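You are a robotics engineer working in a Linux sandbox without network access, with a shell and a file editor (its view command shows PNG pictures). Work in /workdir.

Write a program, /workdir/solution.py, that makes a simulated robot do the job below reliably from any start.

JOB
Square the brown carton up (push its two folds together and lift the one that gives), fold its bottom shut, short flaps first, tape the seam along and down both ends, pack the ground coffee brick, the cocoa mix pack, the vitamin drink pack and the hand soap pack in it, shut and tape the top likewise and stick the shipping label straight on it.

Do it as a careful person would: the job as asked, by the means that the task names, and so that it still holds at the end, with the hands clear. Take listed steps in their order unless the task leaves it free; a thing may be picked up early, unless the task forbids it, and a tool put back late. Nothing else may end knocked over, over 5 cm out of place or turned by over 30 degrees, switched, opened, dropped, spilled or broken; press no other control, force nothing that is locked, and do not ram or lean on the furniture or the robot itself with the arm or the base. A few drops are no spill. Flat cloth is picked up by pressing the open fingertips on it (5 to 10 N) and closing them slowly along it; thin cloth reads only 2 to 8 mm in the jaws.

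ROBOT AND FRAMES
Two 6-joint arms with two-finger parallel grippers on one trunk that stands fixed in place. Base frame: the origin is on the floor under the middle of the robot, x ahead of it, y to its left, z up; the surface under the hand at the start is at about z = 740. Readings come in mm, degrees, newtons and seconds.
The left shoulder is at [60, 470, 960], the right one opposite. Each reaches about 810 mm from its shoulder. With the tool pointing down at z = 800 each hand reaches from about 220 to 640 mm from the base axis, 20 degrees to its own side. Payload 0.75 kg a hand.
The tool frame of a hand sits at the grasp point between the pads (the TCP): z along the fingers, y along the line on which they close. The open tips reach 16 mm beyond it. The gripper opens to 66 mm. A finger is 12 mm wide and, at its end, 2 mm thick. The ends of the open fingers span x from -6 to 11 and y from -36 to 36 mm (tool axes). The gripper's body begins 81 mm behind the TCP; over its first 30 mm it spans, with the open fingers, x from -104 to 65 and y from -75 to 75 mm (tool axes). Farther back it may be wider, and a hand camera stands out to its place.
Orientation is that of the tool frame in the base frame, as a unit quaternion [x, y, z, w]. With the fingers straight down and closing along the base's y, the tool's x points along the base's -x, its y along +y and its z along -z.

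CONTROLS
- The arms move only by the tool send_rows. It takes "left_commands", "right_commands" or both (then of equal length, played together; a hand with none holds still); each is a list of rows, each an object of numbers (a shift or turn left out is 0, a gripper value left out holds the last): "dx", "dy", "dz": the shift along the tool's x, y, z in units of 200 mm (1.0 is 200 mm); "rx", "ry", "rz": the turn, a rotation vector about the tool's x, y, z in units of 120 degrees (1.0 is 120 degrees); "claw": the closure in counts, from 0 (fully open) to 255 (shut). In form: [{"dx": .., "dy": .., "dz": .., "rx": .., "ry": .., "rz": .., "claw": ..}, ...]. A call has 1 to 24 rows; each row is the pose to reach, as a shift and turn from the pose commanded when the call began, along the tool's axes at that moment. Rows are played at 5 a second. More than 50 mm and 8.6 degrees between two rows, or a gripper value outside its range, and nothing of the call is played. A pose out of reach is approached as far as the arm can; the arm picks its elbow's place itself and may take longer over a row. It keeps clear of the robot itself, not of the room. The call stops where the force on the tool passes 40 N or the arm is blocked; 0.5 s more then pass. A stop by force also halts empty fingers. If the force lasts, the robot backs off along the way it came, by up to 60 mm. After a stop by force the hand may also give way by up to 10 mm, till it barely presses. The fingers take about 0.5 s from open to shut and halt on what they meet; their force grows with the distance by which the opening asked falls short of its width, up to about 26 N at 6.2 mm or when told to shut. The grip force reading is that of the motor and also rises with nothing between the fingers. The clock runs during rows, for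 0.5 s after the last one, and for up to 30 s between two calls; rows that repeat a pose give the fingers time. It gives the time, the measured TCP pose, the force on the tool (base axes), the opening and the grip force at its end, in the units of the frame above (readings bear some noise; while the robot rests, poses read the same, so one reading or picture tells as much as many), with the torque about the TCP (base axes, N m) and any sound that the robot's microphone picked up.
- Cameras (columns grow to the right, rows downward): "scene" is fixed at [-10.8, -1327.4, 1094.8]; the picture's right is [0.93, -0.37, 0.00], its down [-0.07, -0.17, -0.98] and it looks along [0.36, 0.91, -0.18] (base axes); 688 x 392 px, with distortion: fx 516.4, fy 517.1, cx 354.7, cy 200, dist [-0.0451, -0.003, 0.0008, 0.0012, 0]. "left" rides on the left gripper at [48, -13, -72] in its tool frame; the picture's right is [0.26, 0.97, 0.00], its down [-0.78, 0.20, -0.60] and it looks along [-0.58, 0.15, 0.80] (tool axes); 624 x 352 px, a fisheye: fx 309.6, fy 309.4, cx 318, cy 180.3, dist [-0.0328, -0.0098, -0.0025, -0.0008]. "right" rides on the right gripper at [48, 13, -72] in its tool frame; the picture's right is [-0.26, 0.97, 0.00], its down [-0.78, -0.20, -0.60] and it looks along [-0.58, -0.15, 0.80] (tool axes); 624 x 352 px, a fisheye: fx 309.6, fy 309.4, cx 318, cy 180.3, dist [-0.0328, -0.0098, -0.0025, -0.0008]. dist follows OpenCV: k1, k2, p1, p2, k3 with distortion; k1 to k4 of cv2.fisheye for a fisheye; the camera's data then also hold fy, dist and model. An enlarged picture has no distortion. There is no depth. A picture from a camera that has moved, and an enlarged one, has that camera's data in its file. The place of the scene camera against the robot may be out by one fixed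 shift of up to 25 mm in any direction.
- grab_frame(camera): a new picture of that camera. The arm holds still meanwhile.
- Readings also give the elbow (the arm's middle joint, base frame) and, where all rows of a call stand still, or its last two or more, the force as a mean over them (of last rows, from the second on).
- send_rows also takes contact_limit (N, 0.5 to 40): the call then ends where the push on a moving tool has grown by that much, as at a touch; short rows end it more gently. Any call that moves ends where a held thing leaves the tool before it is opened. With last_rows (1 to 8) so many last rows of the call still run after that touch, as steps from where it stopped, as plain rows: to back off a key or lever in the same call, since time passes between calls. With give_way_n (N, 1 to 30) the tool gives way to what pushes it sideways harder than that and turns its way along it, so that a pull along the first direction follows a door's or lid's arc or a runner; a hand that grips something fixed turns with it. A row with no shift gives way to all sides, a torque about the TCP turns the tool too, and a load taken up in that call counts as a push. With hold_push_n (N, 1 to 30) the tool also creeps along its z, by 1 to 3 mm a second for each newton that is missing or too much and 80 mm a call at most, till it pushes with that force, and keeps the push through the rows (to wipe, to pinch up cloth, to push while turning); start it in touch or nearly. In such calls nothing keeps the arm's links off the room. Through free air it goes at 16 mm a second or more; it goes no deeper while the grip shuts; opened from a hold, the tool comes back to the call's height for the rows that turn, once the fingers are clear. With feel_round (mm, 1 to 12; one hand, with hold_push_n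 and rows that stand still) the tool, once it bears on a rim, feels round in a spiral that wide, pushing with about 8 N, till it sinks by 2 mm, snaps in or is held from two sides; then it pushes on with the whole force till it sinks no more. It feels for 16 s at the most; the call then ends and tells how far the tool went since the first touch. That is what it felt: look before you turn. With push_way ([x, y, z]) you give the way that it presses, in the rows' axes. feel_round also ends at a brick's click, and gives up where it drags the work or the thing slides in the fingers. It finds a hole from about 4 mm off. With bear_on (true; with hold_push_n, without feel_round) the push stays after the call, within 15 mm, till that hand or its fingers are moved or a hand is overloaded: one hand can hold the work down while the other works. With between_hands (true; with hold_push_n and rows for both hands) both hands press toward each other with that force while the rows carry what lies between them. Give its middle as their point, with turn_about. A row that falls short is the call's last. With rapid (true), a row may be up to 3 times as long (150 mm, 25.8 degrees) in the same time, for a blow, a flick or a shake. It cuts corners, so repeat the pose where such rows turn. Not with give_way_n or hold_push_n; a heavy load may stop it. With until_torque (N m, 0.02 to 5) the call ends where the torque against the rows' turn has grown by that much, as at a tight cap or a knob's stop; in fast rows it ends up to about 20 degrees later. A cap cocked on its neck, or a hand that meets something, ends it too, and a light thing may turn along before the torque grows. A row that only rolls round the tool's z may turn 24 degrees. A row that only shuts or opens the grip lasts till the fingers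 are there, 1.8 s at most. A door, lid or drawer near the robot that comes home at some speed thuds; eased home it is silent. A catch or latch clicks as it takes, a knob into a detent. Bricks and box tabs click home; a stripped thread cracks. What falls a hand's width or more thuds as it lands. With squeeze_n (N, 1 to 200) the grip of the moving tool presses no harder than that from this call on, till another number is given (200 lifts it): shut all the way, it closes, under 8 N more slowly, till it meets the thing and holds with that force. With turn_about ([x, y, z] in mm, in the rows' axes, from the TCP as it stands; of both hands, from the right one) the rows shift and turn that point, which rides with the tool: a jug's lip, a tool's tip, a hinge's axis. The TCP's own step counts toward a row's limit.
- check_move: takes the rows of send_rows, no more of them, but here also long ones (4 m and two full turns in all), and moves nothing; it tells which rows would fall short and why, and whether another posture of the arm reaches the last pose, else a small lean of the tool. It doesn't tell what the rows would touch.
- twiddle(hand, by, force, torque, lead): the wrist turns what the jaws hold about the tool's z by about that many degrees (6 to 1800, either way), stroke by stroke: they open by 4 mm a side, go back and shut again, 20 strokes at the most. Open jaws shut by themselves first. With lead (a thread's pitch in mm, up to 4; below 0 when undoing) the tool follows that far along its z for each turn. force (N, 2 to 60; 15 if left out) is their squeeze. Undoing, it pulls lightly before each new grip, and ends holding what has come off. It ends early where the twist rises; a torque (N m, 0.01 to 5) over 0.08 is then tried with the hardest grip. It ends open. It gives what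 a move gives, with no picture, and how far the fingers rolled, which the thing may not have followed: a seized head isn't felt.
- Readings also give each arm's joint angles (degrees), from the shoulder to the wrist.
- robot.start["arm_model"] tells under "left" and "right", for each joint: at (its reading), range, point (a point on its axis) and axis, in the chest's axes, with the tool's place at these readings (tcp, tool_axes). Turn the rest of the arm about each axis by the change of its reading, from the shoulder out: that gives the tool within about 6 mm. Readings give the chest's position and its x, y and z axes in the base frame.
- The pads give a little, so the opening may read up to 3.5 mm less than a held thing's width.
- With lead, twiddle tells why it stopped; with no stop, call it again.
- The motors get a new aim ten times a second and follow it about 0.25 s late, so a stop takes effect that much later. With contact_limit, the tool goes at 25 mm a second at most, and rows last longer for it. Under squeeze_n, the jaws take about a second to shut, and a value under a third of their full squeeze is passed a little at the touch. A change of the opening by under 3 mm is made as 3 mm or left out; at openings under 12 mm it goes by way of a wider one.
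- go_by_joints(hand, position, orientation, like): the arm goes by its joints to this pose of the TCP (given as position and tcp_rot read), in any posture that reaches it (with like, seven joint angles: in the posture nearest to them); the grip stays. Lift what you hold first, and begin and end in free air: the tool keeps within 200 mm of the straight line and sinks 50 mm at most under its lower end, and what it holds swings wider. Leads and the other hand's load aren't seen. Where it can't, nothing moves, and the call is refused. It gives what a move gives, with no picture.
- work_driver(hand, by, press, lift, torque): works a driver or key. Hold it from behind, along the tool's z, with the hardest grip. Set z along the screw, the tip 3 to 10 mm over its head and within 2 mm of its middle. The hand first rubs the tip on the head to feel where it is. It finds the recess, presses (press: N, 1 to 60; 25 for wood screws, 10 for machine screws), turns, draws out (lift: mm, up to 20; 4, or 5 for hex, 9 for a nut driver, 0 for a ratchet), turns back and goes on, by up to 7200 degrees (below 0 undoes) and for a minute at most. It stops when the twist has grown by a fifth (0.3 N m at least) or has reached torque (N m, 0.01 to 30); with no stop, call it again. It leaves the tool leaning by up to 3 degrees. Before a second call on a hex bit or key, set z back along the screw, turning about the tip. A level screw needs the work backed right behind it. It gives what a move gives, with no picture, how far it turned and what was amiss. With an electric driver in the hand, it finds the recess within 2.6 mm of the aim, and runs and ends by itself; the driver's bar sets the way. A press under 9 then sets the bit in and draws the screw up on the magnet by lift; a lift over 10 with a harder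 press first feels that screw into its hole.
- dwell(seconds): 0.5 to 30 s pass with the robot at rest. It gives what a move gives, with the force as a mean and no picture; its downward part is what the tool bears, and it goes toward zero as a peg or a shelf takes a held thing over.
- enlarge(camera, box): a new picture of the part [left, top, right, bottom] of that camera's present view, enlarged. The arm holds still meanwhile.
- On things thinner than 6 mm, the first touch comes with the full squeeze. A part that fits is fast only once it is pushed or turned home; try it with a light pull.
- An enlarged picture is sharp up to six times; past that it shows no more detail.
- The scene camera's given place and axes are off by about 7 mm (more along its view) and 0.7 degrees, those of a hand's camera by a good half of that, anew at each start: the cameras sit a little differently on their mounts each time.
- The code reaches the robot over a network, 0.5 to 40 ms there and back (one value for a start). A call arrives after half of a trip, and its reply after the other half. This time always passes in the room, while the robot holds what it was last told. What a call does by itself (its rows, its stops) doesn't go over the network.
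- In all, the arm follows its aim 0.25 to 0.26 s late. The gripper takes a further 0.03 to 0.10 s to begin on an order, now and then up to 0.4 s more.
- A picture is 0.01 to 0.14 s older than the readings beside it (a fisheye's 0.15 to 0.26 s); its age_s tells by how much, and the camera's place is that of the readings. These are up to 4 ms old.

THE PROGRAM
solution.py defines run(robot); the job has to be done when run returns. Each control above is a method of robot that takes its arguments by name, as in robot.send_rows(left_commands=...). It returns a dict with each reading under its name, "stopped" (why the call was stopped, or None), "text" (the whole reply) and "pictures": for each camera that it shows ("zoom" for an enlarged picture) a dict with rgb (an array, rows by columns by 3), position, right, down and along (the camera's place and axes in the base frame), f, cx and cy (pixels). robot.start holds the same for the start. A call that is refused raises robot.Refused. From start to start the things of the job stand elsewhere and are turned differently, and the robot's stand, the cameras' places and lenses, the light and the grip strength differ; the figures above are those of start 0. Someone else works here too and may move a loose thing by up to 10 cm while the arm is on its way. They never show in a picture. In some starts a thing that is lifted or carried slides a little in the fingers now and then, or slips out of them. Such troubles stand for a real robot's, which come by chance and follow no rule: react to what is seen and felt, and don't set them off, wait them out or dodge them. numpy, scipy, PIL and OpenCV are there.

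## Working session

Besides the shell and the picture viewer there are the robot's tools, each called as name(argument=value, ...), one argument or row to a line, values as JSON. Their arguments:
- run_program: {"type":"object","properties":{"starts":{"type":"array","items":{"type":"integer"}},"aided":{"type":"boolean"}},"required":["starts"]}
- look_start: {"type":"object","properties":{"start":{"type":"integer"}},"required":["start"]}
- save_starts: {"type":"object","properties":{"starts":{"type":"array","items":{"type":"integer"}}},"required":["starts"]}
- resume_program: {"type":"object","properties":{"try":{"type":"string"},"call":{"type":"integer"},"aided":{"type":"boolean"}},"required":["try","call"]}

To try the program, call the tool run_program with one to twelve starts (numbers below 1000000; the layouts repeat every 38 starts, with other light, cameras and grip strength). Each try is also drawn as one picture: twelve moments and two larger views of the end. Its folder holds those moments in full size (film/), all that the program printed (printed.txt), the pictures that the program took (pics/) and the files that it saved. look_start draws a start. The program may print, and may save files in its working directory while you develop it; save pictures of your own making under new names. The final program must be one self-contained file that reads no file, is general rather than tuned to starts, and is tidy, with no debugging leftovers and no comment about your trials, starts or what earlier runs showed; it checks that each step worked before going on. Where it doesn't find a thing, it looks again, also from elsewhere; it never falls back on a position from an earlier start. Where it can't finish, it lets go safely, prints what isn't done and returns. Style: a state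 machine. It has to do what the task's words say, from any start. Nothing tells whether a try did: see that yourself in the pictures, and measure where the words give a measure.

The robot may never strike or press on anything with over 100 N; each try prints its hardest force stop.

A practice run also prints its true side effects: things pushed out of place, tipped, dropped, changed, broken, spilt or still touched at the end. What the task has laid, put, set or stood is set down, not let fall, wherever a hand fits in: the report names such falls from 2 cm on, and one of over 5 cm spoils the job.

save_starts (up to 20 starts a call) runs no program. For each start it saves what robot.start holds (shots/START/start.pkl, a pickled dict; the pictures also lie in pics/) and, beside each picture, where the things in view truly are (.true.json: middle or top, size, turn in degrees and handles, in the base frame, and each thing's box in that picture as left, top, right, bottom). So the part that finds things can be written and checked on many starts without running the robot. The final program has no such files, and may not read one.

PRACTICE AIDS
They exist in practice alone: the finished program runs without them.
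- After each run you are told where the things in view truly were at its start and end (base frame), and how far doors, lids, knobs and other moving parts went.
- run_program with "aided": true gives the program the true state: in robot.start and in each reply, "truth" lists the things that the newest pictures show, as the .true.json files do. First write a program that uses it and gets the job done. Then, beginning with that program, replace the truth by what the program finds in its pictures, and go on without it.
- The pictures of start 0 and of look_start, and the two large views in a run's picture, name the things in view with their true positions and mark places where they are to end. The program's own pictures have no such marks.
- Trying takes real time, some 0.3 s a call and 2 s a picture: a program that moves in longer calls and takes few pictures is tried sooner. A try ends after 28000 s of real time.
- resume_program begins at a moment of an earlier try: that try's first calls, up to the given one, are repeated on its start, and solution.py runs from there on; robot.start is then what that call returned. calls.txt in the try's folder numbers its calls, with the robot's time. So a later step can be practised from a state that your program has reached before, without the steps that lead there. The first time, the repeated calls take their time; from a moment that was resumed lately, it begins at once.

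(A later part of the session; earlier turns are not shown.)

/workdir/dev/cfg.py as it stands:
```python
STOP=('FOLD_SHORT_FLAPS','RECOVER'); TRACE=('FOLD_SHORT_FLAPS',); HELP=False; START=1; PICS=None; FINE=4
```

```bash
cd /workdir; cat src/c_rig.py
```

```text
# ---------------------------------------------------------------------------------------------
# The arms
# ---------------------------------------------------------------------------------------------

STIFFNESS = vec(2.8, 4.5, 4.3, 0.9, 1.45, 0.25)     # N m for a degree
FRICTION = vec(0.17, 0.38, 0.29, 0.12, 0.22, 0.17)  # degrees by which a joint trails its command
LOADED_FRICTION = vec(0, 1.68, 0.69, 0, 0, 0)       # and how much more for each metre of the wrist's lever
SAG = np.array([[0, 1.21, 0, 0, 0, 0],              # degrees for each metre of the lever of elbow, wrist and TCP
                [0, 1.43, 1.23, 0, 0, 0],
                [0, 1.08, 0, 2.6, 1.35, 0]])
ROW_LENGTH, ROW_TURN, ROW_JOINT_TURN, ROWS_PER_CALL = 49.0, 8.5, 10.0, 24
SWEEP = vec(8, 8, 6, 3, 4, 2)                       # about how many mm the hand moves for a degree
ROOM = 24.0                                         # kept between a travelling hand and all else
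TRUNK = [box(np.eye(4), (-400, -70), span(1600), (TABLE, 1500))] + \
        [box(pose(shoulder), span(150), span(150), (-150, 70)) for shoulder in SHOULDER.values()]


class Stopped(Trouble):
    """The robot ended a move early."""


def tool_pose(side, q, errors):
    """The true tool pose; errors: six joint offsets, the shoulder's shift, the camera's shift and turn."""
    return shift(forward(side, q + errors[:6]), errors[6:9])


def camera_pose(side, q, errors):
    return tool_pose(side, q, errors) @ nominal_mount(side) @ pose(errors[9:12], turn_matrix(errors[12:15]))


class Arm:
    """What is known of one arm: its readings, its errors and what it was last told."""

    def __init__(self, side, reply):
        self.side = side
        self.errors = np.zeros(15)
        self.trim = np.zeros(6)     # added to the joint goals so that the arm comes to rest on them
        self.drift = np.zeros(6)    # the way each joint last turned, -1 to 1
        self.forces = []            # (force, point of the tool) that the arm is to exert
        self.held = None            # what it carries
        self.opening = OPEN
        self.card = (0.22, 0.32)    # the carton's colour in this hand's camera
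        self.read(reply)
        self.rest_here()

    def read(self, reply):
        side = self.side
        self.reported = pose(reply[side + "_position"], Rotation.from_quat(reply[side + "_tcp_rot"]).as_matrix())
        q = np.delete(np.array(reply[side + "_joint angles"], float), 2)
        J = np.radians(jacobian(side, q)[:3])
        miss = self.reported[:3, 3] - forward(side, q)[:3, 3]
        self.q = q + np.clip(J.T @ np.linalg.solve(J @ J.T + np.eye(3), miss), -0.1, 0.1)
        self.force = np.array(reply.get(side + "_mean force", reply[side + "_wrist_force"]), float)
        self.width = reply[side + "_grip_width"]

    def rest_here(self):
        """Takes the present pose for the commanded one, as the robot does after a stop."""
        self.commanded = self.reported
        self.goal_q = self.q.copy()
        self.aimed_q = self.goal_q + self.trim

    def tool(self, q=None):
        return tool_pose(self.side, self.q if q is None else q, self.errors)

    def goal(self):
        return self.tool(self.goal_q)

    def lag(self):
        return self.tool()[:3, 3] - self.goal()[:3, 3]

    def astray(self):
        return np.abs(self.q - self.goal_q).max() > 45 or np.greater(gap_between(self.tool(), self.goal()), (90, 25)).any()

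    def exert(self, force=None, point=(0, 0, 0)):
        self.forces = [] if force is None else [(force, point)]

    def grasps(self, thing):
        return thing.grasp[0] < self.width < thing.grasp[1]

    def postures(self, M):
        return [q - self.errors[:6] for q in inverse(self.side, shift(M, -self.errors[6:9]))]

    def follow(self, poses, q):
        """The joint angles for a row of poses, each as near as can be to those before."""
        track = []
        for M in poses:
            options = [q + wrap(option - q) for option in self.postures(M)]
            if not options:
                raise Trouble(f"the {self.side} arm cannot reach {M[:3, 3].round()}")
            q = min(options, key=lambda option: np.abs(option - q).sum())
            if joint_margin(q) < 2:
                raise Trouble(f"the {self.side} arm meets a joint's limit at {M[:3, 3].round()}")
            track.append(q)
        return track

    def command(self, q):
        """The pose to command so that the soft joints come to q and exert the wanted forces."""
        aimed = q + self.trim
        self.drift = np.clip(self.drift + (aimed - self.aimed_q) / 0.12, -1, 1)
        self.goal_q, self.aimed_q = q, aimed
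        M, joints, axes = links(self.side, q + self.errors[:6])

        def torques(force, place):
            return (np.cross(place - joints, force) * axes).sum(1) / 1000

        levers = np.array([torques(Z, place) for place in (joints[2], joints[3], M[:3, 3])])
        loads = [(held.thing.weight * Z, at(held.in_tool(), held.thing.centre)) for held in [self.held] if held]
        bends = (SAG * levers).sum(0) + sum(torques(force, at(M, point)) / STIFFNESS for force, point in self.forces + loads)
        return forward(self.side, aimed + bends + self.drift * (FRICTION + LOADED_FRICTION * np.abs(levers[1])))

    def posture_for(self, way):
        """The best joint angles to begin a way with, and how awkward the way is; None if it cannot be gone."""
        poses, options = dense(way), []
        for q in self.postures(way[0]):
            try:
                track = np.array([q] + self.follow(poses, q))
            except Trouble:
                continue
            strains = (15 - min(joint_margin(q) for q in track), np.abs(np.diff(track, axis=0)).max() - 20,
                       max(reach(self.side, M) for M in poses) - 550, 16 - np.abs(track[:, 4]).min())
            options.append((np.abs(q - self.goal_q).sum() / 4 + np.maximum(strains, 0) @ (10, 3, 2, 6), q))
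        return min(options, key=lambda option: option[0], default=None)

    def body(self, opening=None):
        """The boxes of the hand and of what it carries, in the tool's frame."""
        carried = [(inv(self.tool()) @ place, half) for place, half in self.held.swept_boxes()] if self.held else []
        return hand_boxes(np.eye(4), self.opening if opening is None else opening) + carried

    def forearm(self, q):
        return links(self.side, q + self.errors[:6])[1][2:4] + self.errors[6:9]

    def own_boxes(self):
        return hand_boxes(self.tool(), self.opening) + [rod(*self.forearm(self.q), 38)]

    def boxes(self):
        return self.own_boxes() + (self.held.boxes() if self.held else [])

    def route(self, goal, obstacles, opening=None):
        """Postures that lead to the goal with room to spare; only near its ends may a route pass closer."""
        start, points = self.goal_q, skin(self.body(opening) + self.body(), 25)

        def room(q):
            forearm = np.linspace(*self.forearm(q), 8)
            return min(clearance(at(self.tool(q), points), obstacles + TRUNK, 40), clearance(forearm, obstacles, 80) - 40)

        def raised(q, height):
            options = self.postures(shift(self.tool(q), height * Z))
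            return min(options, key=lambda option: np.abs(option - q).sum(), default=q - height / 8 * np.eye(6)[1])

        def shortfall(corners, bearable):
            track = np.concatenate([np.linspace(a, b, 2 + int(np.abs(b - a) @ SWEEP / 30))
                                    for a, b in zip(corners, corners[1:])])
            worst = 0
            for q in track[rng.permutation(len(track))]:
                wanted = min([ROOM] + [gap - 3 + np.abs(q - end) @ SWEEP / 8 for end, gap in ends])
                worst = max(worst, wanted - room(q) if joint_margin(q) > 2 else 1e3)
                if worst >= bearable:
                    break
            return worst

        rng, ends = np.random.default_rng(1), [(q, room(q)) for q in (start, goal)]
        routes = [[]] + [[raised(start, a), raised(goal, b)] for a in (0, 60, 140, 240) for b in (0, 60, 140, 240)]
        for _ in range(60):
            via = start + (goal - start) * rng.random(6) + rng.normal((0, -20, -5, 0, 0, 0), (18, 15, 20, 25, 25, 25))
            routes.append([raised(start, rng.uniform(0, 150)), via, raised(goal, rng.uniform(0, 150))])
        routes.sort(key=lambda vias: (np.abs(np.diff([start] + vias + [goal], axis=0)) @ SWEEP).sum())
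        best, least = None, ROOM / 2
        for vias in routes:
            missing = shortfall([start] + vias + [goal], least)
            if missing < least:
                best, least = vias + [goal], missing
            if least == 0:
                break
        if best is None:
            raise Trouble(f"the {self.side} arm has no free way to {self.tool(goal)[:3, 3].round()}")
        return best


def other(side):
    return RIGHT if side == LEFT else LEFT


def listed(poses):
    return poses if isinstance(poses, list) else [poses]


class Rig:
    """Moves the two arms in true base coordinates."""

    def __init__(self, robot):
        self.robot = robot
        self.arms = {side: Arm(side, robot.start) for side in SIDES}
        self.heard = []

    def __getitem__(self, side):
        return self.arms[side]

    def call(self, name, **arguments):
        try:
            reply = getattr(self.robot, name)(**arguments)
        except self.robot.Refused as refusal:
            raise Trouble(f"{name} was refused: {refusal}") from refusal
        if "left_position" in reply:
            for arm in self.arms.values():
                arm.read(reply)
        self.heard += [line for line in reply["text"].split("\n") if line.startswith("heard")]
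        return reply

    def wake(self, side):
        """A short move by joints, after which the commanded pose is known."""
        arm = self[side]
        M = shift(arm.reported, 10 * Z)
        arm.trim[:] = 0
        arm.rest_here()
        self.call("go_by_joints", hand=side, position=M[:3, 3].tolist(), like=np.insert(arm.q, 2, 0).tolist(),
                  orientation=Rotation.from_matrix(M[:3, :3]).as_quat().tolist())
        arm.rest_here()
        arm.commanded = M

    def play(self, tracks, openings=None, **options):
        """Plays joint goals, one a row. An opening is one value or a list with one for each row."""
        count = max(len(track) for track in tracks.values())
        steps = {side: [] for side in tracks}
        last = {side: self[side].commanded for side in tracks}
        row, short = 0, False
        while row < count or short:
            short = False
            for side, track in tracks.items():
                M = self[side].command(track[min(row, len(track) - 1)])
                length, turn = gap_between(last[side], M)
                excess = max(length / ROW_LENGTH, turn / ROW_TURN)
                if excess > 1:
                    M, short = between(last[side], M, [1 / excess])[0], True
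                wanted = listed((openings or {}).get(side, [None]))
                steps[side].append((M, wanted[min(row, len(wanted) - 1)]))
                last[side] = M
            row += 1
        for first in range(0, row, ROWS_PER_CALL):
            self.send({side: steps[side][first:first + ROWS_PER_CALL] for side in tracks}, options)
        for side in tracks:
            if self[side].astray():
                self.wake(side)
                raise Stopped(f"the {side} arm is not where it was sent")

    def send(self, steps, options):
        commands = {}
        for side, poses in steps.items():
            arm, rows = self[side], []
            for M, opening in poses:
                D = inv(arm.commanded) @ M
                row = dict(zip(("dx", "dy", "dz", "rx", "ry", "rz"),
                               np.r_[D[:3, 3] / 200, turn_vector(D[:3, :3]) / 120].tolist()))
                if opening is not None:
                    arm.opening = float(np.clip(opening, SHUT, OPEN))
                    row["claw"] = 255 * (1 - arm.opening / OPEN)
                rows.append(row)
            commands[side + "_commands"] = rows
        reply = self.call("send_rows", **commands, **options)
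        for side, poses in steps.items():
            self[side].commanded = poses[-1][0]
            if reply["stopped"]:
                self[side].rest_here()
        if reply["stopped"]:
            raise Stopped(reply["stopped"])

    def move(self, ways, step=30, turn=6.5, openings=None, **options):
        """Straight lines through the poses of each side, by step mm and turn degrees a row at most."""
        ways = {side: listed(way) for side, way in ways.items()}
        tracks = {side: [self[side].goal_q] for side in ways}
        for leg in range(max(len(way) for way in ways.values())):
            ends = {side: (self[side].tool(tracks[side][-1]), way[min(leg, len(way) - 1)]) for side, way in ways.items()}
            gaps = np.array([gap_between(*pair) for pair in ends.values()])
            count = max(1, math.ceil((gaps / (step, turn)).max() - 1e-3))
            for _ in range(3):
                shares = np.arange(1, count + 1) / count
                legs = {side: self[side].follow(between(*ends[side], shares), tracks[side][-1]) for side in ways}
                fastest = max(np.abs(np.diff([tracks[side][-1]] + legs[side], axis=0)).max() for side in ways)
                if fastest < 1.5 * ROW_JOINT_TURN:
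                    break
                count *= 2
            for side in ways:
                tracks[side] += legs[side]
        self.play({side: track[1:] for side, track in tracks.items()}, openings, **options)

    def swing(self, routes, step=36, openings=None):
        """Straight lines in joint space through the postures of each side."""
        fine, rows = {}, {}
        for side, route in routes.items():
            corners = [self[side].goal_q] + list(route)
            fine[side] = np.concatenate([np.linspace(a, b, 25) for a, b in zip(corners, corners[1:])])
            tools = [self[side].tool(q) for q in fine[side]]
            costs = np.array([gap_between(A, B) for A, B in zip(tools, tools[1:])]) / (step, step / 5)
            joints = np.abs(np.diff(fine[side], axis=0)).max(1) / ROW_JOINT_TURN
            rows[side] = np.r_[0, np.cumsum(np.maximum(costs.max(1), joints) + 1e-9)]
        count = max(1, math.ceil(max(r[-1] for r in rows.values())))
        shares = np.arange(1, count + 1) / count
        self.play({side: list(np.column_stack([np.interp(shares * rows[side][-1], rows[side], joint)
                                               for joint in fine[side].T])) for side in routes}, openings)

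    def travel(self, side, q, obstacles, opening=None, step=36):
        route = self[side].route(q, obstacles + self[other(side)].boxes(), opening)
        self.swing({side: route}, step, None if opening is None else {side: opening})

    def stay(self, sides, rows=1, openings=None, **options):
        self.play({side: [self[side].goal_q] * rows for side in sides}, openings, **options)

    def grip(self, side, opening, rows=2, **options):
        self.stay([side], rows, {side: opening}, **options)

    def settle(self, *sides, within=1.8, along=None):
        """Trims the commands till the tools rest on their goals, or do so along one axis. For free hands."""
        weights = vec(1, 1, 1, 150, 150, 150)
        for _ in range(3 if along is None else 7):
            off = []
            for side in sides:
                arm = self[side]
                now, goal = arm.tool(), arm.goal()
                length, turn = gap_between(now, goal)
                miss = np.r_[-arm.lag(), np.radians(turn_vector(goal[:3, :3] @ now[:3, :3].T))]
                if along is not None:
                    length, turn, miss = abs(miss[:3] @ along), 0, np.r_[along * (miss[:3] @ along), 0, 0, 0]
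                if length > within or turn > within / 1.5:
                    J = jacobian(side, arm.goal_q) * weights[:, None]
                    change = np.degrees(np.linalg.solve(J.T @ J + 30**2 * np.eye(6), J.T @ (miss * weights)))
                    arm.trim = np.clip(arm.trim + 0.8 * change, -4, 4)
                    off.append(side)
            if not off:
                return
            self.stay(off)

    def picture(self, side):
        return self.call("grab_frame", camera=side)["pictures"][side]
```

```bash
cd /workdir; cat src/b_things.py; cat dev/exp.py; cat dev/dev.py
```

```text
# ---------------------------------------------------------------------------------------------
# The things
# ---------------------------------------------------------------------------------------------

# A part is a box. Its kind tells which outline a picture shows of it: "solid" (its silhouette),
# "sheet" (its broad face), "disc" (the circle on its top) or None; its tint names its colour.
Part = namedtuple("Part", "place half kind tint")


def part(M, x, y, z, kind=None, tint=None):
    return Part(*box(M, x, y, z), kind, tint)


def span(size):
    return -size / 2, size / 2


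class Thing:
    """Something whose place is measured. Its first three values are x, y and yaw."""

    name = tint = top = None
    period = 360
    weight, centre = 0.0, vec(0, 0, 0)
    grasp = (-1, 8)     # between what the jaws read while they hold it
    pivot = 0           # by how much its weight may turn it in the jaws
    hover = 55          # how high it is lifted off the table

    def __init__(self, *values):
        self.values = vec(*values)
        self.sure = False   # whether it lies where its values say

    def frame(self, values=None):
        return flat_pose(*(self.values if values is None else values)[:3])

    def parts(self, values):
        raise NotImplementedError

    def boxes(self, values=None):
        return [(p.place, p.half) for p in self.parts(self.values if values is None else values)]

    def landmarks(self):
        return skin([(p.place, p.half) for p in self.parts(self.values) if p.kind], 500)

    def middle(self):
        corners = skin(self.boxes(), 500)
        return (corners.min(0) + corners.max(0)) / 2

    def doubt(self):
        """How far each value may be from where it is expected."""
        return vec(40, 40, 20)

    def reversed(self):
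        return self.changed(np.r_[self.values[:2], wrap(self.values[2] + 180)])

    def changed(self, values):
        twin = copy.copy(self)
        twin.values = np.array(values, float)
        return twin


class Pack(Thing):
    period, hand, squeeze = 180, LEFT, 12

    def __init__(self, name, tint, size, quarter):
        super().__init__(0, 0, 0)
        self.name, self.tint, self.size, self.quarter = name, tint, size, quarter
        self.grasp, self.opening = (size[1] - 6, size[1] + 3), min(OPEN, size[1] + 14)
        self.floor, self.moves = TABLE, 0

    def packed(self):
        return self.floor > TABLE

    @property
    def top(self):
        return self.floor + self.size[2]

    def frame(self, values=None):
        return flat_pose(*(self.values if values is None else values), self.floor)

    def parts(self, values):
        return [part(self.frame(values), span(self.size[0]), span(self.size[1]), (0, self.size[2]), "solid", self.tint)]


class Label(Thing):
    """The shipping label. Its frame is in its middle, with x away from the end by which it is taken."""

    name, tint = "shipping label", "white"
    LENGTH, WIDTH = 114, 76

    def __init__(self, M, droop=(0, 0)):
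        super().__init__(*M[:2, 3], yaw_of(M))
        self.top, self.droop = M[2, 3], droop

    def frame(self, values=None):
        return flat_pose(*(self.values if values is None else values), self.top)

    def parts(self, values):
        """Its three thirds; from the jaws, the second and the last hang down."""
        M, third, parts = self.frame(values) @ pose(-self.LENGTH / 2 * X), self.LENGTH / 3, []
        for bend in (*self.droop, 0):
            parts.append(part(M, (0, third), span(self.WIDTH), span(0.5), "sheet", self.tint))
            M = M @ pose(third * X, rot(Y, bend))
        return parts


class Feeder(Thing):
    """The label feeder. Its frame is under the label's middle, with x from the free end into the feeder."""

    name, tint, top, period = "label feeder", "white", TABLE + 75.5, 180

    def __init__(self):
        super().__init__(0, 0, 0)
        self.has_label = True

    def label_place(self):
        return self.frame() @ pose(75.2 * Z)

    def parts(self, values):
        M = self.frame(values)
        label = part(M, span(Label.LENGTH), span(Label.WIDTH), (75, 75.5), "sheet", self.tint)
        return [part(M, (-33, 85), span(120), (0, 74))] + [label] * self.has_label


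class Gun(Thing):
    """The tape gun. Its frame is in the roller's middle, with x from the handle toward the roller."""

    name, tint, top = "tape gun", "red", TABLE + 52
    hand, squeeze, grasp, opening = RIGHT, FULL_SQUEEZE, (16, 27), 48
    weight, centre, pivot, hover = 4.1, vec(-125, 48, 0), -22, 190

    def __init__(self):
        super().__init__(0, 0, 0)

    def frame(self, values=None):
        return flat_pose(*(self.values if values is None else values), TABLE + 29)

    def parts(self, values):
        M = self.frame(values)
        roll = M @ pose((-104, 60, 0))
        return [part(roll, span(76), span(76), (22, 24), "disc", self.tint),
                part(M, (-293, -165), (22.5, 44.5), span(16), "solid", self.tint),
                part(roll, span(100), span(100), (-29, 22)),
                part(M, (-50, 11), (-11, 30), span(56))]


class Carton(Thing):
    """The carton. Its values: x, y, yaw, the angle between its walls, and the inward angles of the four upper flaps.

    Lying, its frame is under the front wall's middle, with x toward the fold that gives and y toward the top
    flaps. Standing, it is under the carton's middle, with x along the seam, away from the robot.
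    """

    name, tint, top, period, grasp = "carton", "card", TABLE + 10, 180, (0.8, 8)
    LENGTH, WIDTH, HEIGHT, FLAP, BOARD, FLOOR = 220, 150, 101, 76, 3.6, 7.6
    WALL, FAR, NEAR, LEFT_FLAP, RIGHT_FLAP = 3, 4, 5, 6, 7
    LONG_FLAP = {LEFT: LEFT_FLAP, RIGHT: RIGHT_FLAP}

    def __init__(self):
        super().__init__(0, 0, 0, 2, 0, 0, 0, 0)
        self.stance = "flat"    # then "tube" (lying), "upturned" (standing on its top flaps) and "upright"

    def lies(self):
        return self.stance in ("flat", "tube")

    def shut(self):
        return min(self.values[self.LEFT_FLAP:]) >= 90

    def rim(self):
        """The height of the upper long flaps' hinges over the table."""
        return self.HEIGHT + (2.5 if self.stance == "upright" else self.FLAP)

    def mouth(self, values=None):
        """The frame in the middle between the upper long flaps' hinges, or, lying, between the bottom flaps'."""
        values = self.values if values is None else values
        if not self.lies():
            return self.frame(values) @ pose(self.rim() * Z)
        s, c = sincos(values[self.WALL])
        middle = (c * self.WIDTH / 2, -self.HEIGHT / 2, self.BOARD + s * self.WIDTH / 2)
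        return self.frame(values) @ pose(middle, rot(X, 90))

    def doubt(self):
        if self.lies():
            return vec(40, 40, 20, 0 if self.stance == "flat" else 20, 0, 0, 0, 0)
        return np.r_[40, 40, 20, 6, [0] * 4 if self.shut() else [20] * 4]

    def hinges(self, values=None):
        """For each upper flap, its hinge's frame (x along it, y inward, z up) and its wall's length."""
        values = self.values if values is None else values
        s, c = sincos(values[self.WALL])
        along, across, mouth = X * self.LENGTH / 2, vec(c, s, 0) * self.WIDTH / 2, self.mouth(values)
        sides = {self.FAR: (along - 4 * Z, across), self.NEAR: (-along - 4 * Z, -across),
                 self.LEFT_FLAP: (across, -along), self.RIGHT_FLAP: (-across, along)}
        return {flap: (mouth @ pose(middle, aim(Z, half)) @ pose(-self.BOARD / 2 * Y), 2 * norm(half))
                for flap, (middle, half) in sides.items()}

    def flap(self, flap, angle=None):
        """An upper flap's frame, at its present or at another angle: x along its hinge, z toward its edge."""
        return self.hinges()[flap][0] @ pose(R=rot(X, -(self.values[flap] if angle is None else angle)))

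    def label_place(self):
        """The label's frame where it is to stick: in the middle of the left top flap."""
        return self.mouth() @ pose((0, 39, 2.3))

    def moved(self, spot, stance=None, wall=None, flaps=None):
        """The carton as it would be at another spot (x, y, yaw) or in another shape."""
        twin = self.changed(np.r_[spot, self.values[self.WALL] if wall is None else wall,
                                  self.values[self.FAR:] if flaps is None else flaps])
        twin.stance = stance or self.stance
        return twin

    def centred(self, middle, yaw):
        """The flat carton with the middle of its outline at this place."""
        return self.moved((*(middle[:2] - rot(Z, yaw)[:2, 0] * self.WIDTH / 2), yaw))

    def reversed(self):
        """The flat carton that has the same outline, but lies the other way round."""
        return self.centred(self.middle(), wrap(self.values[2] + 180))

    def parts(self, values):
        parts, board = [], span(self.BOARD)
        for flap, (hinge, length) in self.hinges(values).items():
            height = self.HEIGHT - (0 if length > self.WIDTH + 1 else 8)
            upper = hinge @ pose(R=rot(X, -values[flap]))
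            lower = hinge @ pose(-height * Z, rot(X, 90 if self.stance == "upright" else 0))
            parts += [part(hinge, span(length), board, (-height, 0), "sheet", self.tint),
                      part(upper, span(length - 6), board, (0, self.FLAP), "sheet", self.tint),
                      part(lower, span(length - 6), board, (-self.FLAP, 0), "sheet", self.tint)]
        return parts


class Held(Thing):
    """A thing in a hand. Its values are the shift and turn, in the tool's frame, by which it has slid."""

    def __init__(self, thing, arm, taken):
        super().__init__(*np.zeros(6))
        self.thing, self.arm, self.taken, self.name, self.tint = thing, arm, taken, thing.name, thing.tint

    def in_tool(self, values=None):
        values = self.values if values is None else values
        return pose(values[:3], turn_matrix(values[3:])) @ self.taken

    def frame(self, values=None):
        return self.arm.tool() @ self.in_tool(values)

    def hand_for(self, M):
        """The tool pose that brings the thing's frame to M."""
        return M @ inv(self.in_tool())

    def parts(self, values):
        M = self.frame(values) @ inv(self.thing.frame())
        return [p._replace(place=M @ p.place) for p in self.thing.parts(self.thing.values)]

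    def swept_boxes(self):
        """Its boxes as it is held, and as it may come to hang."""
        return self.boxes() + self.boxes(np.r_[self.values[:4], self.thing.pivot, self.values[5]])

    def doubt(self):
        return vec(8, 2, 8, 3, 10, 3)

    def release(self):
        """The thing stays where it is now."""
        self.thing.values[:3] = *self.frame()[:2, 3], yaw_of(self.frame())
        self.arm.held = None
"""Practice harness round job.Job: checkpoints, logs of the views, comparison with the truth."""
import pickle, time, os, glob, importlib
import job
from job import *
np.set_printoptions(precision=1,suppress=True,linewidth=190)
class Spy:
    def __init__(s,robot,n=0,truth=None):
        s.robot=robot; s.n=n; s.start=robot.start; s.Refused=robot.Refused; s.truth=truth or {}; s.fresh=set(); s.pics={}; s.clock=robot.start.get('clock',0); s.note(robot.start)
    def note(s,r):
        if 'truth' in r:
            for t in r['truth']: s.truth[t['name']]=t
            s.fresh={t['name'] for t in r['truth']}
        s.clock=r.get('clock',s.clock)
    def __getattr__(s,name):
        def f(**kw):
            s.n+=1; r=getattr(s.robot,name)(**kw); s.note(r); s.pics.update(r.get('pictures') or {})
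            for l in r['text'].split('\n'):
                if l.startswith(('stopped','heard')) or 'out of reach' in l or 'itself' in l: print(f'   ! {s.n} {l[:130]}')
            return r
        return f
def snapshot(j):
    spy=j.rig.robot; j.rig.robot=None; b=pickle.dumps((j,spy.truth)); j.rig.robot=spy; return b
def run(robot):
    import dev
    dev.run(robot)
from exp import *
import cfg
def true_place(T,t):
    if isinstance(t,Pack): a=T[t.name]; return vec(*a['centre'][:2],a['yaw'])
    if isinstance(t,Carton): a=T['brown carton']; return vec(*a['centre'][:2],a['yaw'])
    if isinstance(t,(Feeder,Label)): a=T['shipping label']; return vec(*a['centre'][:2],a['yaw']+90)
    a=T['red tape gun']; return vec(*at(flat_pose(*a['centre'][:2],a['yaw']),[142,-51,0])[:2],a['yaw'])
def i_(v): return str(np.round(v).astype(int).tolist()).replace(' ','')
class DevRig(Rig):
    def send(s,steps,options):
        n=len(next(iter(steps.values()))); k=getattr(cfg,'FINE',0) or n
        for i in range(0,n,k):
            try: Rig.send(s,{a:b[i:i+k] for a,b in steps.items()},options)
            finally: DevRig.job.trace(steps)
class Dev(Job):
    def say(s,*a): print(f'  {s.rig.robot.n}',*a,flush=True)
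    def look(s,*sides):
        spy=s.rig.robot; V=Job.look(s,*sides)
        meta=[dict(side=v.arm.side,png=cv2.imencode('.png',spy.pics[v.arm.side]['rgb'])[1],f=v.focus[0],fy=v.focus[1],cx=v.middle[0],cy=v.middle[1],dist=v.distortion[-2::-1]) for i,v in enumerate(V)]
        os.makedirs('looks',exist_ok=True); pickle.dump((snapshot(s),meta),open(f'looks/{spy.n:04d}.pkl','wb')); return V
    def measure(s,thing,views,*a,**k):
        v0=thing.values.copy(); ok=Job.measure(s,thing,views,*a,**k); T=s.rig.robot.truth; e=''
        try:
            if isinstance(thing,Held): e='err'+i_(at(thing.frame(),at(inv(thing.thing.frame()),thing.thing.middle()))-T[thing.name.replace('tape gun','red tape gun')]['centre'])
            elif isinstance(thing,Carton) and s.carton.stance!='flat': return ok
            else: d=thing.values[:3]-true_place(T,thing); d[2]=wrap(d[2],180); e='err'+i_(d)
        except KeyError: pass
        s.say('see',thing.name[:6],('' if ok>FITS else 'BAD ')+'%d/%d'%s.support,i_(thing.values),'by',i_(thing.values-v0),e); return ok
    def true_carton(s):
        T=s.rig.robot.truth; a=T.get('brown carton')
        if not a: return ''
        o=f"T{i_(a['centre'])} yaw {a['yaw']:.0f} tilt {a['tilt']:.0f} "
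        o+=' '.join(f"{n.split()[2][0]}{n.split()[3][0].upper()}{v['now']:.0f}" for n,v in sorted(T.items()) if 'now' in v and n.startswith('brown') and abs(v['now'])>.9 and ('wall' not in n or 'left' in n))
        return o
    def zoom(s,P,w=getattr(cfg,"W",80),name=None):
        spy=s.rig.robot; c=pickle.load(open(f'/workdir/shots/{cfg.START}/start.pkl','rb'))['pictures']['scene']; d=P-c['position']; z=d@c['along']
        x,y=c['cx']+c['f']*(d@c['right'])/z,c['cy']+c['f']*(d@c['down'])/z
        r=spy.robot.enlarge(camera='scene',box=[int(x-w/2),int(y-w*.4),int(x+w/2),int(y+w*.4)]); spy.n+=1
        cv2.imwrite(f'v_{name or spy.n}.png',r['pictures']['zoom']['rgb'][...,::-1])
    def trace(s,steps):
        spy=s.rig.robot
        if s.state.name not in cfg.TRACE: return
        if cfg.PICS and (P:=cfg.PICS(s,steps)) is not None: s.zoom(P)
        F=inv(s.carton.frame() if s.carton.lies() else s.carton.mouth()); o=''
        for k in steps: a=s.rig[k]; o+=f"{k[0]}{i_(at(F@a.tool(),END))} lag{i_(F[:3,:3]@a.lag())} F{i_(F[:3,:3]@a.force)} w{a.width:.0f} "
        h=s.rig[RIGHT].held
        if h and h.name=='tape gun' and s.state.name!='TAPE_SEAM':
            t=spy.truth['red tape gun']; M=inv(s.rig[RIGHT].tool()); c,hd=at(M,t['centre']),at(M,t['handles'][0]); d=unit((c-hd)*(1,0,1))
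            s.say('roller gun z %.0f tilt %d'%(t['centre'][2],t['tilt']),'pivot %.0f along %.0f depth %.0f'%(np.degrees(np.arctan2(d[2],d[0]))-30,-hd@d,hd[0]*d[2]-hd[2]*d[0]),'y %.0f %.0f'%(c[1],hd[1]),'w',s.rig[RIGHT].width,'g',i_(10*M[:3,:3]@-Z),'red tape gun' in spy.fresh); return
        if h and h.name=='tape gun' and RIGHT in steps:
            t=spy.truth['red tape gun']; G=h.frame(); c=at(G,[-142,51,0]); e=unit(vec(*t['centre'])-t['handles'][0]); a=unit(c-at(G,[-235,34,0]))
            R=turn_matrix(np.degrees(np.cross(a,e))); tr=vec(*t['centre'])+R@(G[:3,3]-c)
            tv=s.true_values(); C=s.carton.moved(tv[:3]).mouth(); Ft=inv(C); ar=s.rig[RIGHT]
            s.say('roller',i_(at(F,G[:3,3])),'true',i_(at(Ft,tr)),'tilt %.0f'%np.degrees(np.arctan2(-(R@G[:3,0])[2],(Ft[:3,:3]@R@G[:3,0])[0])),'lag',i_(F[:3,:3]@ar.lag()),'w%.1f'%ar.width,'box',i_(np.r_[at(F,C[:3,3])[:2],tv[2]-s.carton.values[2],spy.truth['brown carton']['centre'][2]%100])); return
        if s.state.name=='STOW_PACK':
            h=s.rig[LEFT].held
            if not h: return
            t=spy.truth[h.name]; tv=s.true_values(); C=s.carton.moved(tv[:3]).frame(); a=s.rig[LEFT]
            s.say('pack',i_(at(inv(s.carton.frame()),h.middle())),'true',i_(at(inv(C),t['centre'])),'tilt',t['tilt'],'yaw',int(wrap(t['yaw']-tv[2],180)),'lag',i_(a.lag()),'F',i_(a.force),'box',i_(tv)); return
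        if 'LABEL' in s.state.name:
            t=spy.truth['shipping label']; tv=s.true_values(); L=s.carton.moved(tv[:3]).label_place()
            s.say(o,'label',i_(at(inv(L),t['centre'])),'yaw %.0f tilt %.0f'%(wrap(t['yaw']+90-tv[2],180),t['tilt']),i_(np.array(t['foot_top_z'])-L[2,3]),'box',i_(tv[:3])); return
        s.say(o,s.true_carton())
    def step(s):
        DevRig.job=s; s.rig.__class__=DevRig
        spy=s.rig.robot; os.makedirs('ck',exist_ok=True); open(f'ck/{spy.n:04d}_{s.state.name}_t{spy.clock:.0f}.pkl','wb').write(snapshot(s))
        print(f'{spy.n} t={spy.clock:.0f} {s.state.name}',flush=True)
        if s.state.name in cfg.STOP and spy.n!=s.first: raise SystemError('stop')
        return Job.step(s)
    def true_values(s):
        T=s.rig.robot.truth; a=T['brown carton']; c=s.carton; th=T['brown carton left wall']['now']
        if c.lies(): return np.r_[a['centre'][:2],a['yaw'],th,0,0,0,0]
        end='top' if c.stance=='upright' else 'bottom'; yaw=wrap(a['yaw'],180); th=180-th if end=='top' else th; sn,cs=sincos(th)
        mid=vec(*a['centre'])-rot(Z,yaw)@vec(75*cs,75*sn+1.8,0); names=('right','left','front','back') if end=='top' else ('left','right','front','back')
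        return np.r_[mid[:2],yaw,th,[T.get(f'brown carton {n} {end} flap',{'now':np.nan})['now'] for n in names]]
    def inspect(s,*guesses):
        Job.inspect(s,*guesses); t=s.true_values(); e=np.nan_to_num(s.carton.values-t); e[2]=wrap(e[2],180)
        s.say('insp %.2f'%s.share,s.carton.stance[:5],i_(s.carton.values),'err',i_(e),'' if s.rig.robot.truth['brown carton']['tilt'] in (0,90) else 'tilt %s'%s.rig.robot.truth['brown carton']['tilt'])
def load_ck(f):
    j,truth=pickle.load(open(f,'rb'))
    class R: start=pickle.load(open('/workdir/shots/0/start.pkl','rb'))
    n=Job(R)
    for a,b in [(j,n),(j.rig,n.rig)]+list(zip(j.things(),n.things()))+[(j.rig[k],n.rig[k]) for k in SIDES]:
        for k,v in b.__dict__.items(): a.__dict__.setdefault(k,v)
    if j.packing_spot is None and j.closing_spot is not None:
        keep=j.closing_spot,j.squaring_spot; j.choose_spots(); j.closing_spot,j.squaring_spot=keep
    return j,truth
def run(robot):
    if robot.start.get('clock',0)>0:
        def d(f):
            if abs(int(f.split('_t')[-1][:-4])-robot.start['clock'])>4: return 1e9
            j=pickle.load(open(f,'rb'))[0]; return round(sum(norm(j.rig[k].reported[:3,3]-robot.start[k+'_position']) for k in SIDES),1) if 'left_position' in robot.start else 0
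        f=min(sorted(glob.glob('/workdir/runs/*/ck/*'),reverse=True),key=d); j,truth=load_ck(f); print(d(f),end=' ')
        if d(f)>8: raise Exception('no checkpoint')
        print('from',f); j.rig.robot=Spy(robot,int(f.split('/')[-1][:4]),truth); j.visits.clear()
    else: j=Dev(Spy(robot))
    j.first=j.rig.robot.n
    try: j.run()
    except SystemError: pass
import trial
if hasattr(trial,'patch'): trial.patch(Dev)
def halt(*a,**k): raise SystemError('halt')
for n in getattr(cfg,'HALT',()): setattr(Dev,n,halt)
```

```bash
cd /workdir; ls runs | tail -30; cat runs/106*/out.txt | cut -c1-200 | head -60; grep -n "FOLD_SHORT" -A3 runs/096_start1/out.txt | cut -c1-170 | head -70
```

```text
091_start8
092_start0
092_start1
092_start2
092_start4
092_start5
092_start6
092_start7
092_start8
093_start2
094_start0
095_start6
096_start1
096_start10
096_start11
096_start12
096_start2
096_start3
096_start5
096_start9
097_start9
098_start9
099_start10
100_start10
101_start10
102_start10
103_start10
104_start11
105_start10
106_start1
0.6 from /workdir/runs/096_start1/ck/0242_FOLD_SHORT_FLAPS_t422.pkl
242 t=422 FOLD_SHORT_FLAPS
  243 r[17,-71,177] lag[18,47,-33] F[1,2,-1] w66  T[377,-8,866] yaw 162 tilt 90 bB-33 bT1 fB-32 fT1 lB68 lW87
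  244 r[-3,-118,211] lag[-2,1,1] F[0,2,-1] w66  T[377,-8,866] yaw 162 tilt 90 bB-33 bT1 fB-32 fT1 lB68 lW87
  247 r[-34,-101,208] lag[66,-23,0] F[1,5,3] w66  T[377,-8,866] yaw 162 tilt 90 bB-33 bT1 fB-32 fT1 lB68 lW87
  248 r[-65,-86,208] lag[34,-9,-1] F[2,4,3] w66  T[377,-8,866] yaw 162 tilt 90 bB-33 bT1 fB-32 fT1 lB68 lW87
  249 r[-100,-76,208] lag[0,-1,0] F[2,5,2] w66  T[377,-8,866] yaw 162 tilt 90 bB-33 bT1 fB-32 fT1 lB68 lW87
  251 insp 0.81 uptur [351,-80,-18,87,70,2,-33,-34] err [0,0,0,0,2,2,0,-1] 
  252 r[-100,-46,169] lag[3,-56,78] F[1,0,2] w60  T[377,-8,866] yaw 162 tilt 90 bB-33 bT1 fB-32 fT1 lB68 lW87
  253 r[-103,-13,125] lag[1,-23,34] F[0,-1,1] w60  T[377,-8,866] yaw 162 tilt 90 bB-33 bT1 fB-32 fT1 lB68 lW87
  254 r[-106,8,88] lag[-1,-2,-2] F[-1,-1,0] w60  T[377,-8,866] yaw 162 tilt 90 bB-33 bT1 fB-32 fT1 lB68 lW87
  255 r[-110,21,48] lag[0,-2,0] F[0,0,2] w60  T[377,-8,866] yaw 162 tilt 90 bB-33 bT1 fB-32 fT1 lB68 lW87
  256 r[-111,21,47] lag[-1,-1,-1] F[0,0,1] w2  T[372,-4,867] yaw 162 tilt 90 bB-33 bT1 fB-32 fT1 lB68 lW87 rB6
  257 r[-105,21,47] lag[-1,-1,0] F[-2,-3,-1] w2  T[377,-6,867] yaw 163 tilt 90 bB-33 bT1 fB-32 fT1 lB68 lW87 rB6
  258 r[-86,22,42] lag[-25,1,26] F[-3,-5,1] w3  T[380,-6,867] yaw 162 tilt 90 bB-33 bT1 fB-32 fT1 lB68 lW86 rB28
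  259 r[-70,22,32] lag[-5,1,11] F[-4,-4,4] w4  T[381,-6,867] yaw 162 tilt 90 bB-33 bT1 fB-32 fT1 lB71 lW87 rB48
  260 r[-66,21,27] lag[0,1,5] F[-4,-4,6] w3  T[381,-5,868] yaw 163 tilt 90 bB-33 bT1 fB-32 fT1 lB86 lW87 rB55
  261 r[-59,14,13] lag[-4,0,41] F[0,4,4] w21  T[391,-15,866] yaw 163 tilt 90 bB-33 bT1 fB-32 lB88 lW88 rB53
  262 r[-45,15,1] lag[4,2,35] F[-1,3,9] w47  T[402,-17,866] yaw 162 tilt 90 bB-33 fB-32 fT2 lB68 lW88 rB54
  263 r[-41,20,2] lag[3,6,37] F[2,0,21] w52  T[401,-12,868] yaw 162 tilt 90 bB-33 fB-32 fT6 lB68 lW87 rB80
  264 r[-46,25,1] lag[-3,11,36] F[0,0,31] w52  T[398,-5,871] yaw 162 tilt 90 bB-33 fB-32 fT10 lB68 lW87 rB81
  265 r[-35,14,16] lag[-1,1,-83] F[0,-2,-2] w50  T[415,-20,866] yaw 163 tilt 90 bB-33 fB-32 fT1 lB68 lW82 rB44
  266 r[-34,12,69] lag[0,-1,-30] F[0,1,-3] w50  T[415,-20,866] yaw 163 tilt 90 bB-33 fB-32 fT1 lB68 lW82 rB43
  267 r[-34,11,99] lag[0,-1,0] F[0,2,-2] w50  T[415,-20,866] yaw 163 tilt 90 bB-33 fB-32 fT1 lB68 lW82 rB43
267 t=452 FOLD_SHORT_FLAPS
57:229 t=401 FOLD_SHORT_FLAPS
58-  235 insp 0.69 uptur [350,-80,-16,84,-3,0,-31,-36] err [-1,0,0,0,-3,0,2,-3] 
59:242 t=422 FOLD_SHORT_FLAPS
60-  248 insp 0.81 uptur [351,-80,-18,87,70,2,-33,-35] err [1,0,0,0,2,2,-1,-1] 
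61:255 t=444 FOLD_SHORT_FLAPS
62-  261 insp 0.77 uptur [391,-107,-22,77,70,65,-33,-35] err [1,0,0,0,2,47,0,-2] 
63-261 t=452 FOLD_LONG_FLAPS
64-   lag right [ -2.  -6. -13.]
--
69:288 t=521 FOLD_SHORT_FLAPS
70-  294 insp 0.57 uptur [351,-66,-10,67,56,68,-29,47] err [2,1,0,0,3,37,3,76] 
71-294 t=528 FOLD_LONG_FLAPS
72-   lag right [-1.  2. 22.]
--
75:312 t=567 FOLD_SHORT_FLAPS
76-  318 insp 0.59 uptur [320,-56,-8,72,65,81,-31,56] err [2,1,1,0,2,47,2,90] 
77-318 t=574 FOLD_LONG_FLAPS
78-   ! 326 stopped in row 8 (right hand): the force on the tool passed its limit at 40 N (the readings are from after the stop); the commande
--
81:335 t=613 FOLD_SHORT_FLAPS
82-  341 insp 0.52 uptur [328,122,3,75,95,101,-49,25] err [17,149,-5,-3,27,66,-16,50] 
83-341 t=620 FOLD_LONG_FLAPS
84-   ! 349 stopped in row 4 (right hand): the force on the tool passed its limit at 40 N (the readings are from after the stop); the commande
--
87:357 t=660 FOLD_SHORT_FLAPS
88-  364 insp 0.71 uptur [307,10,5,82,65,62,-25,75] err [0,1,0,0,1,27,-1,93] 
89-364 t=671 FOLD_LONG_FLAPS
90-   lag right [ 27. -21.  -8.]
```

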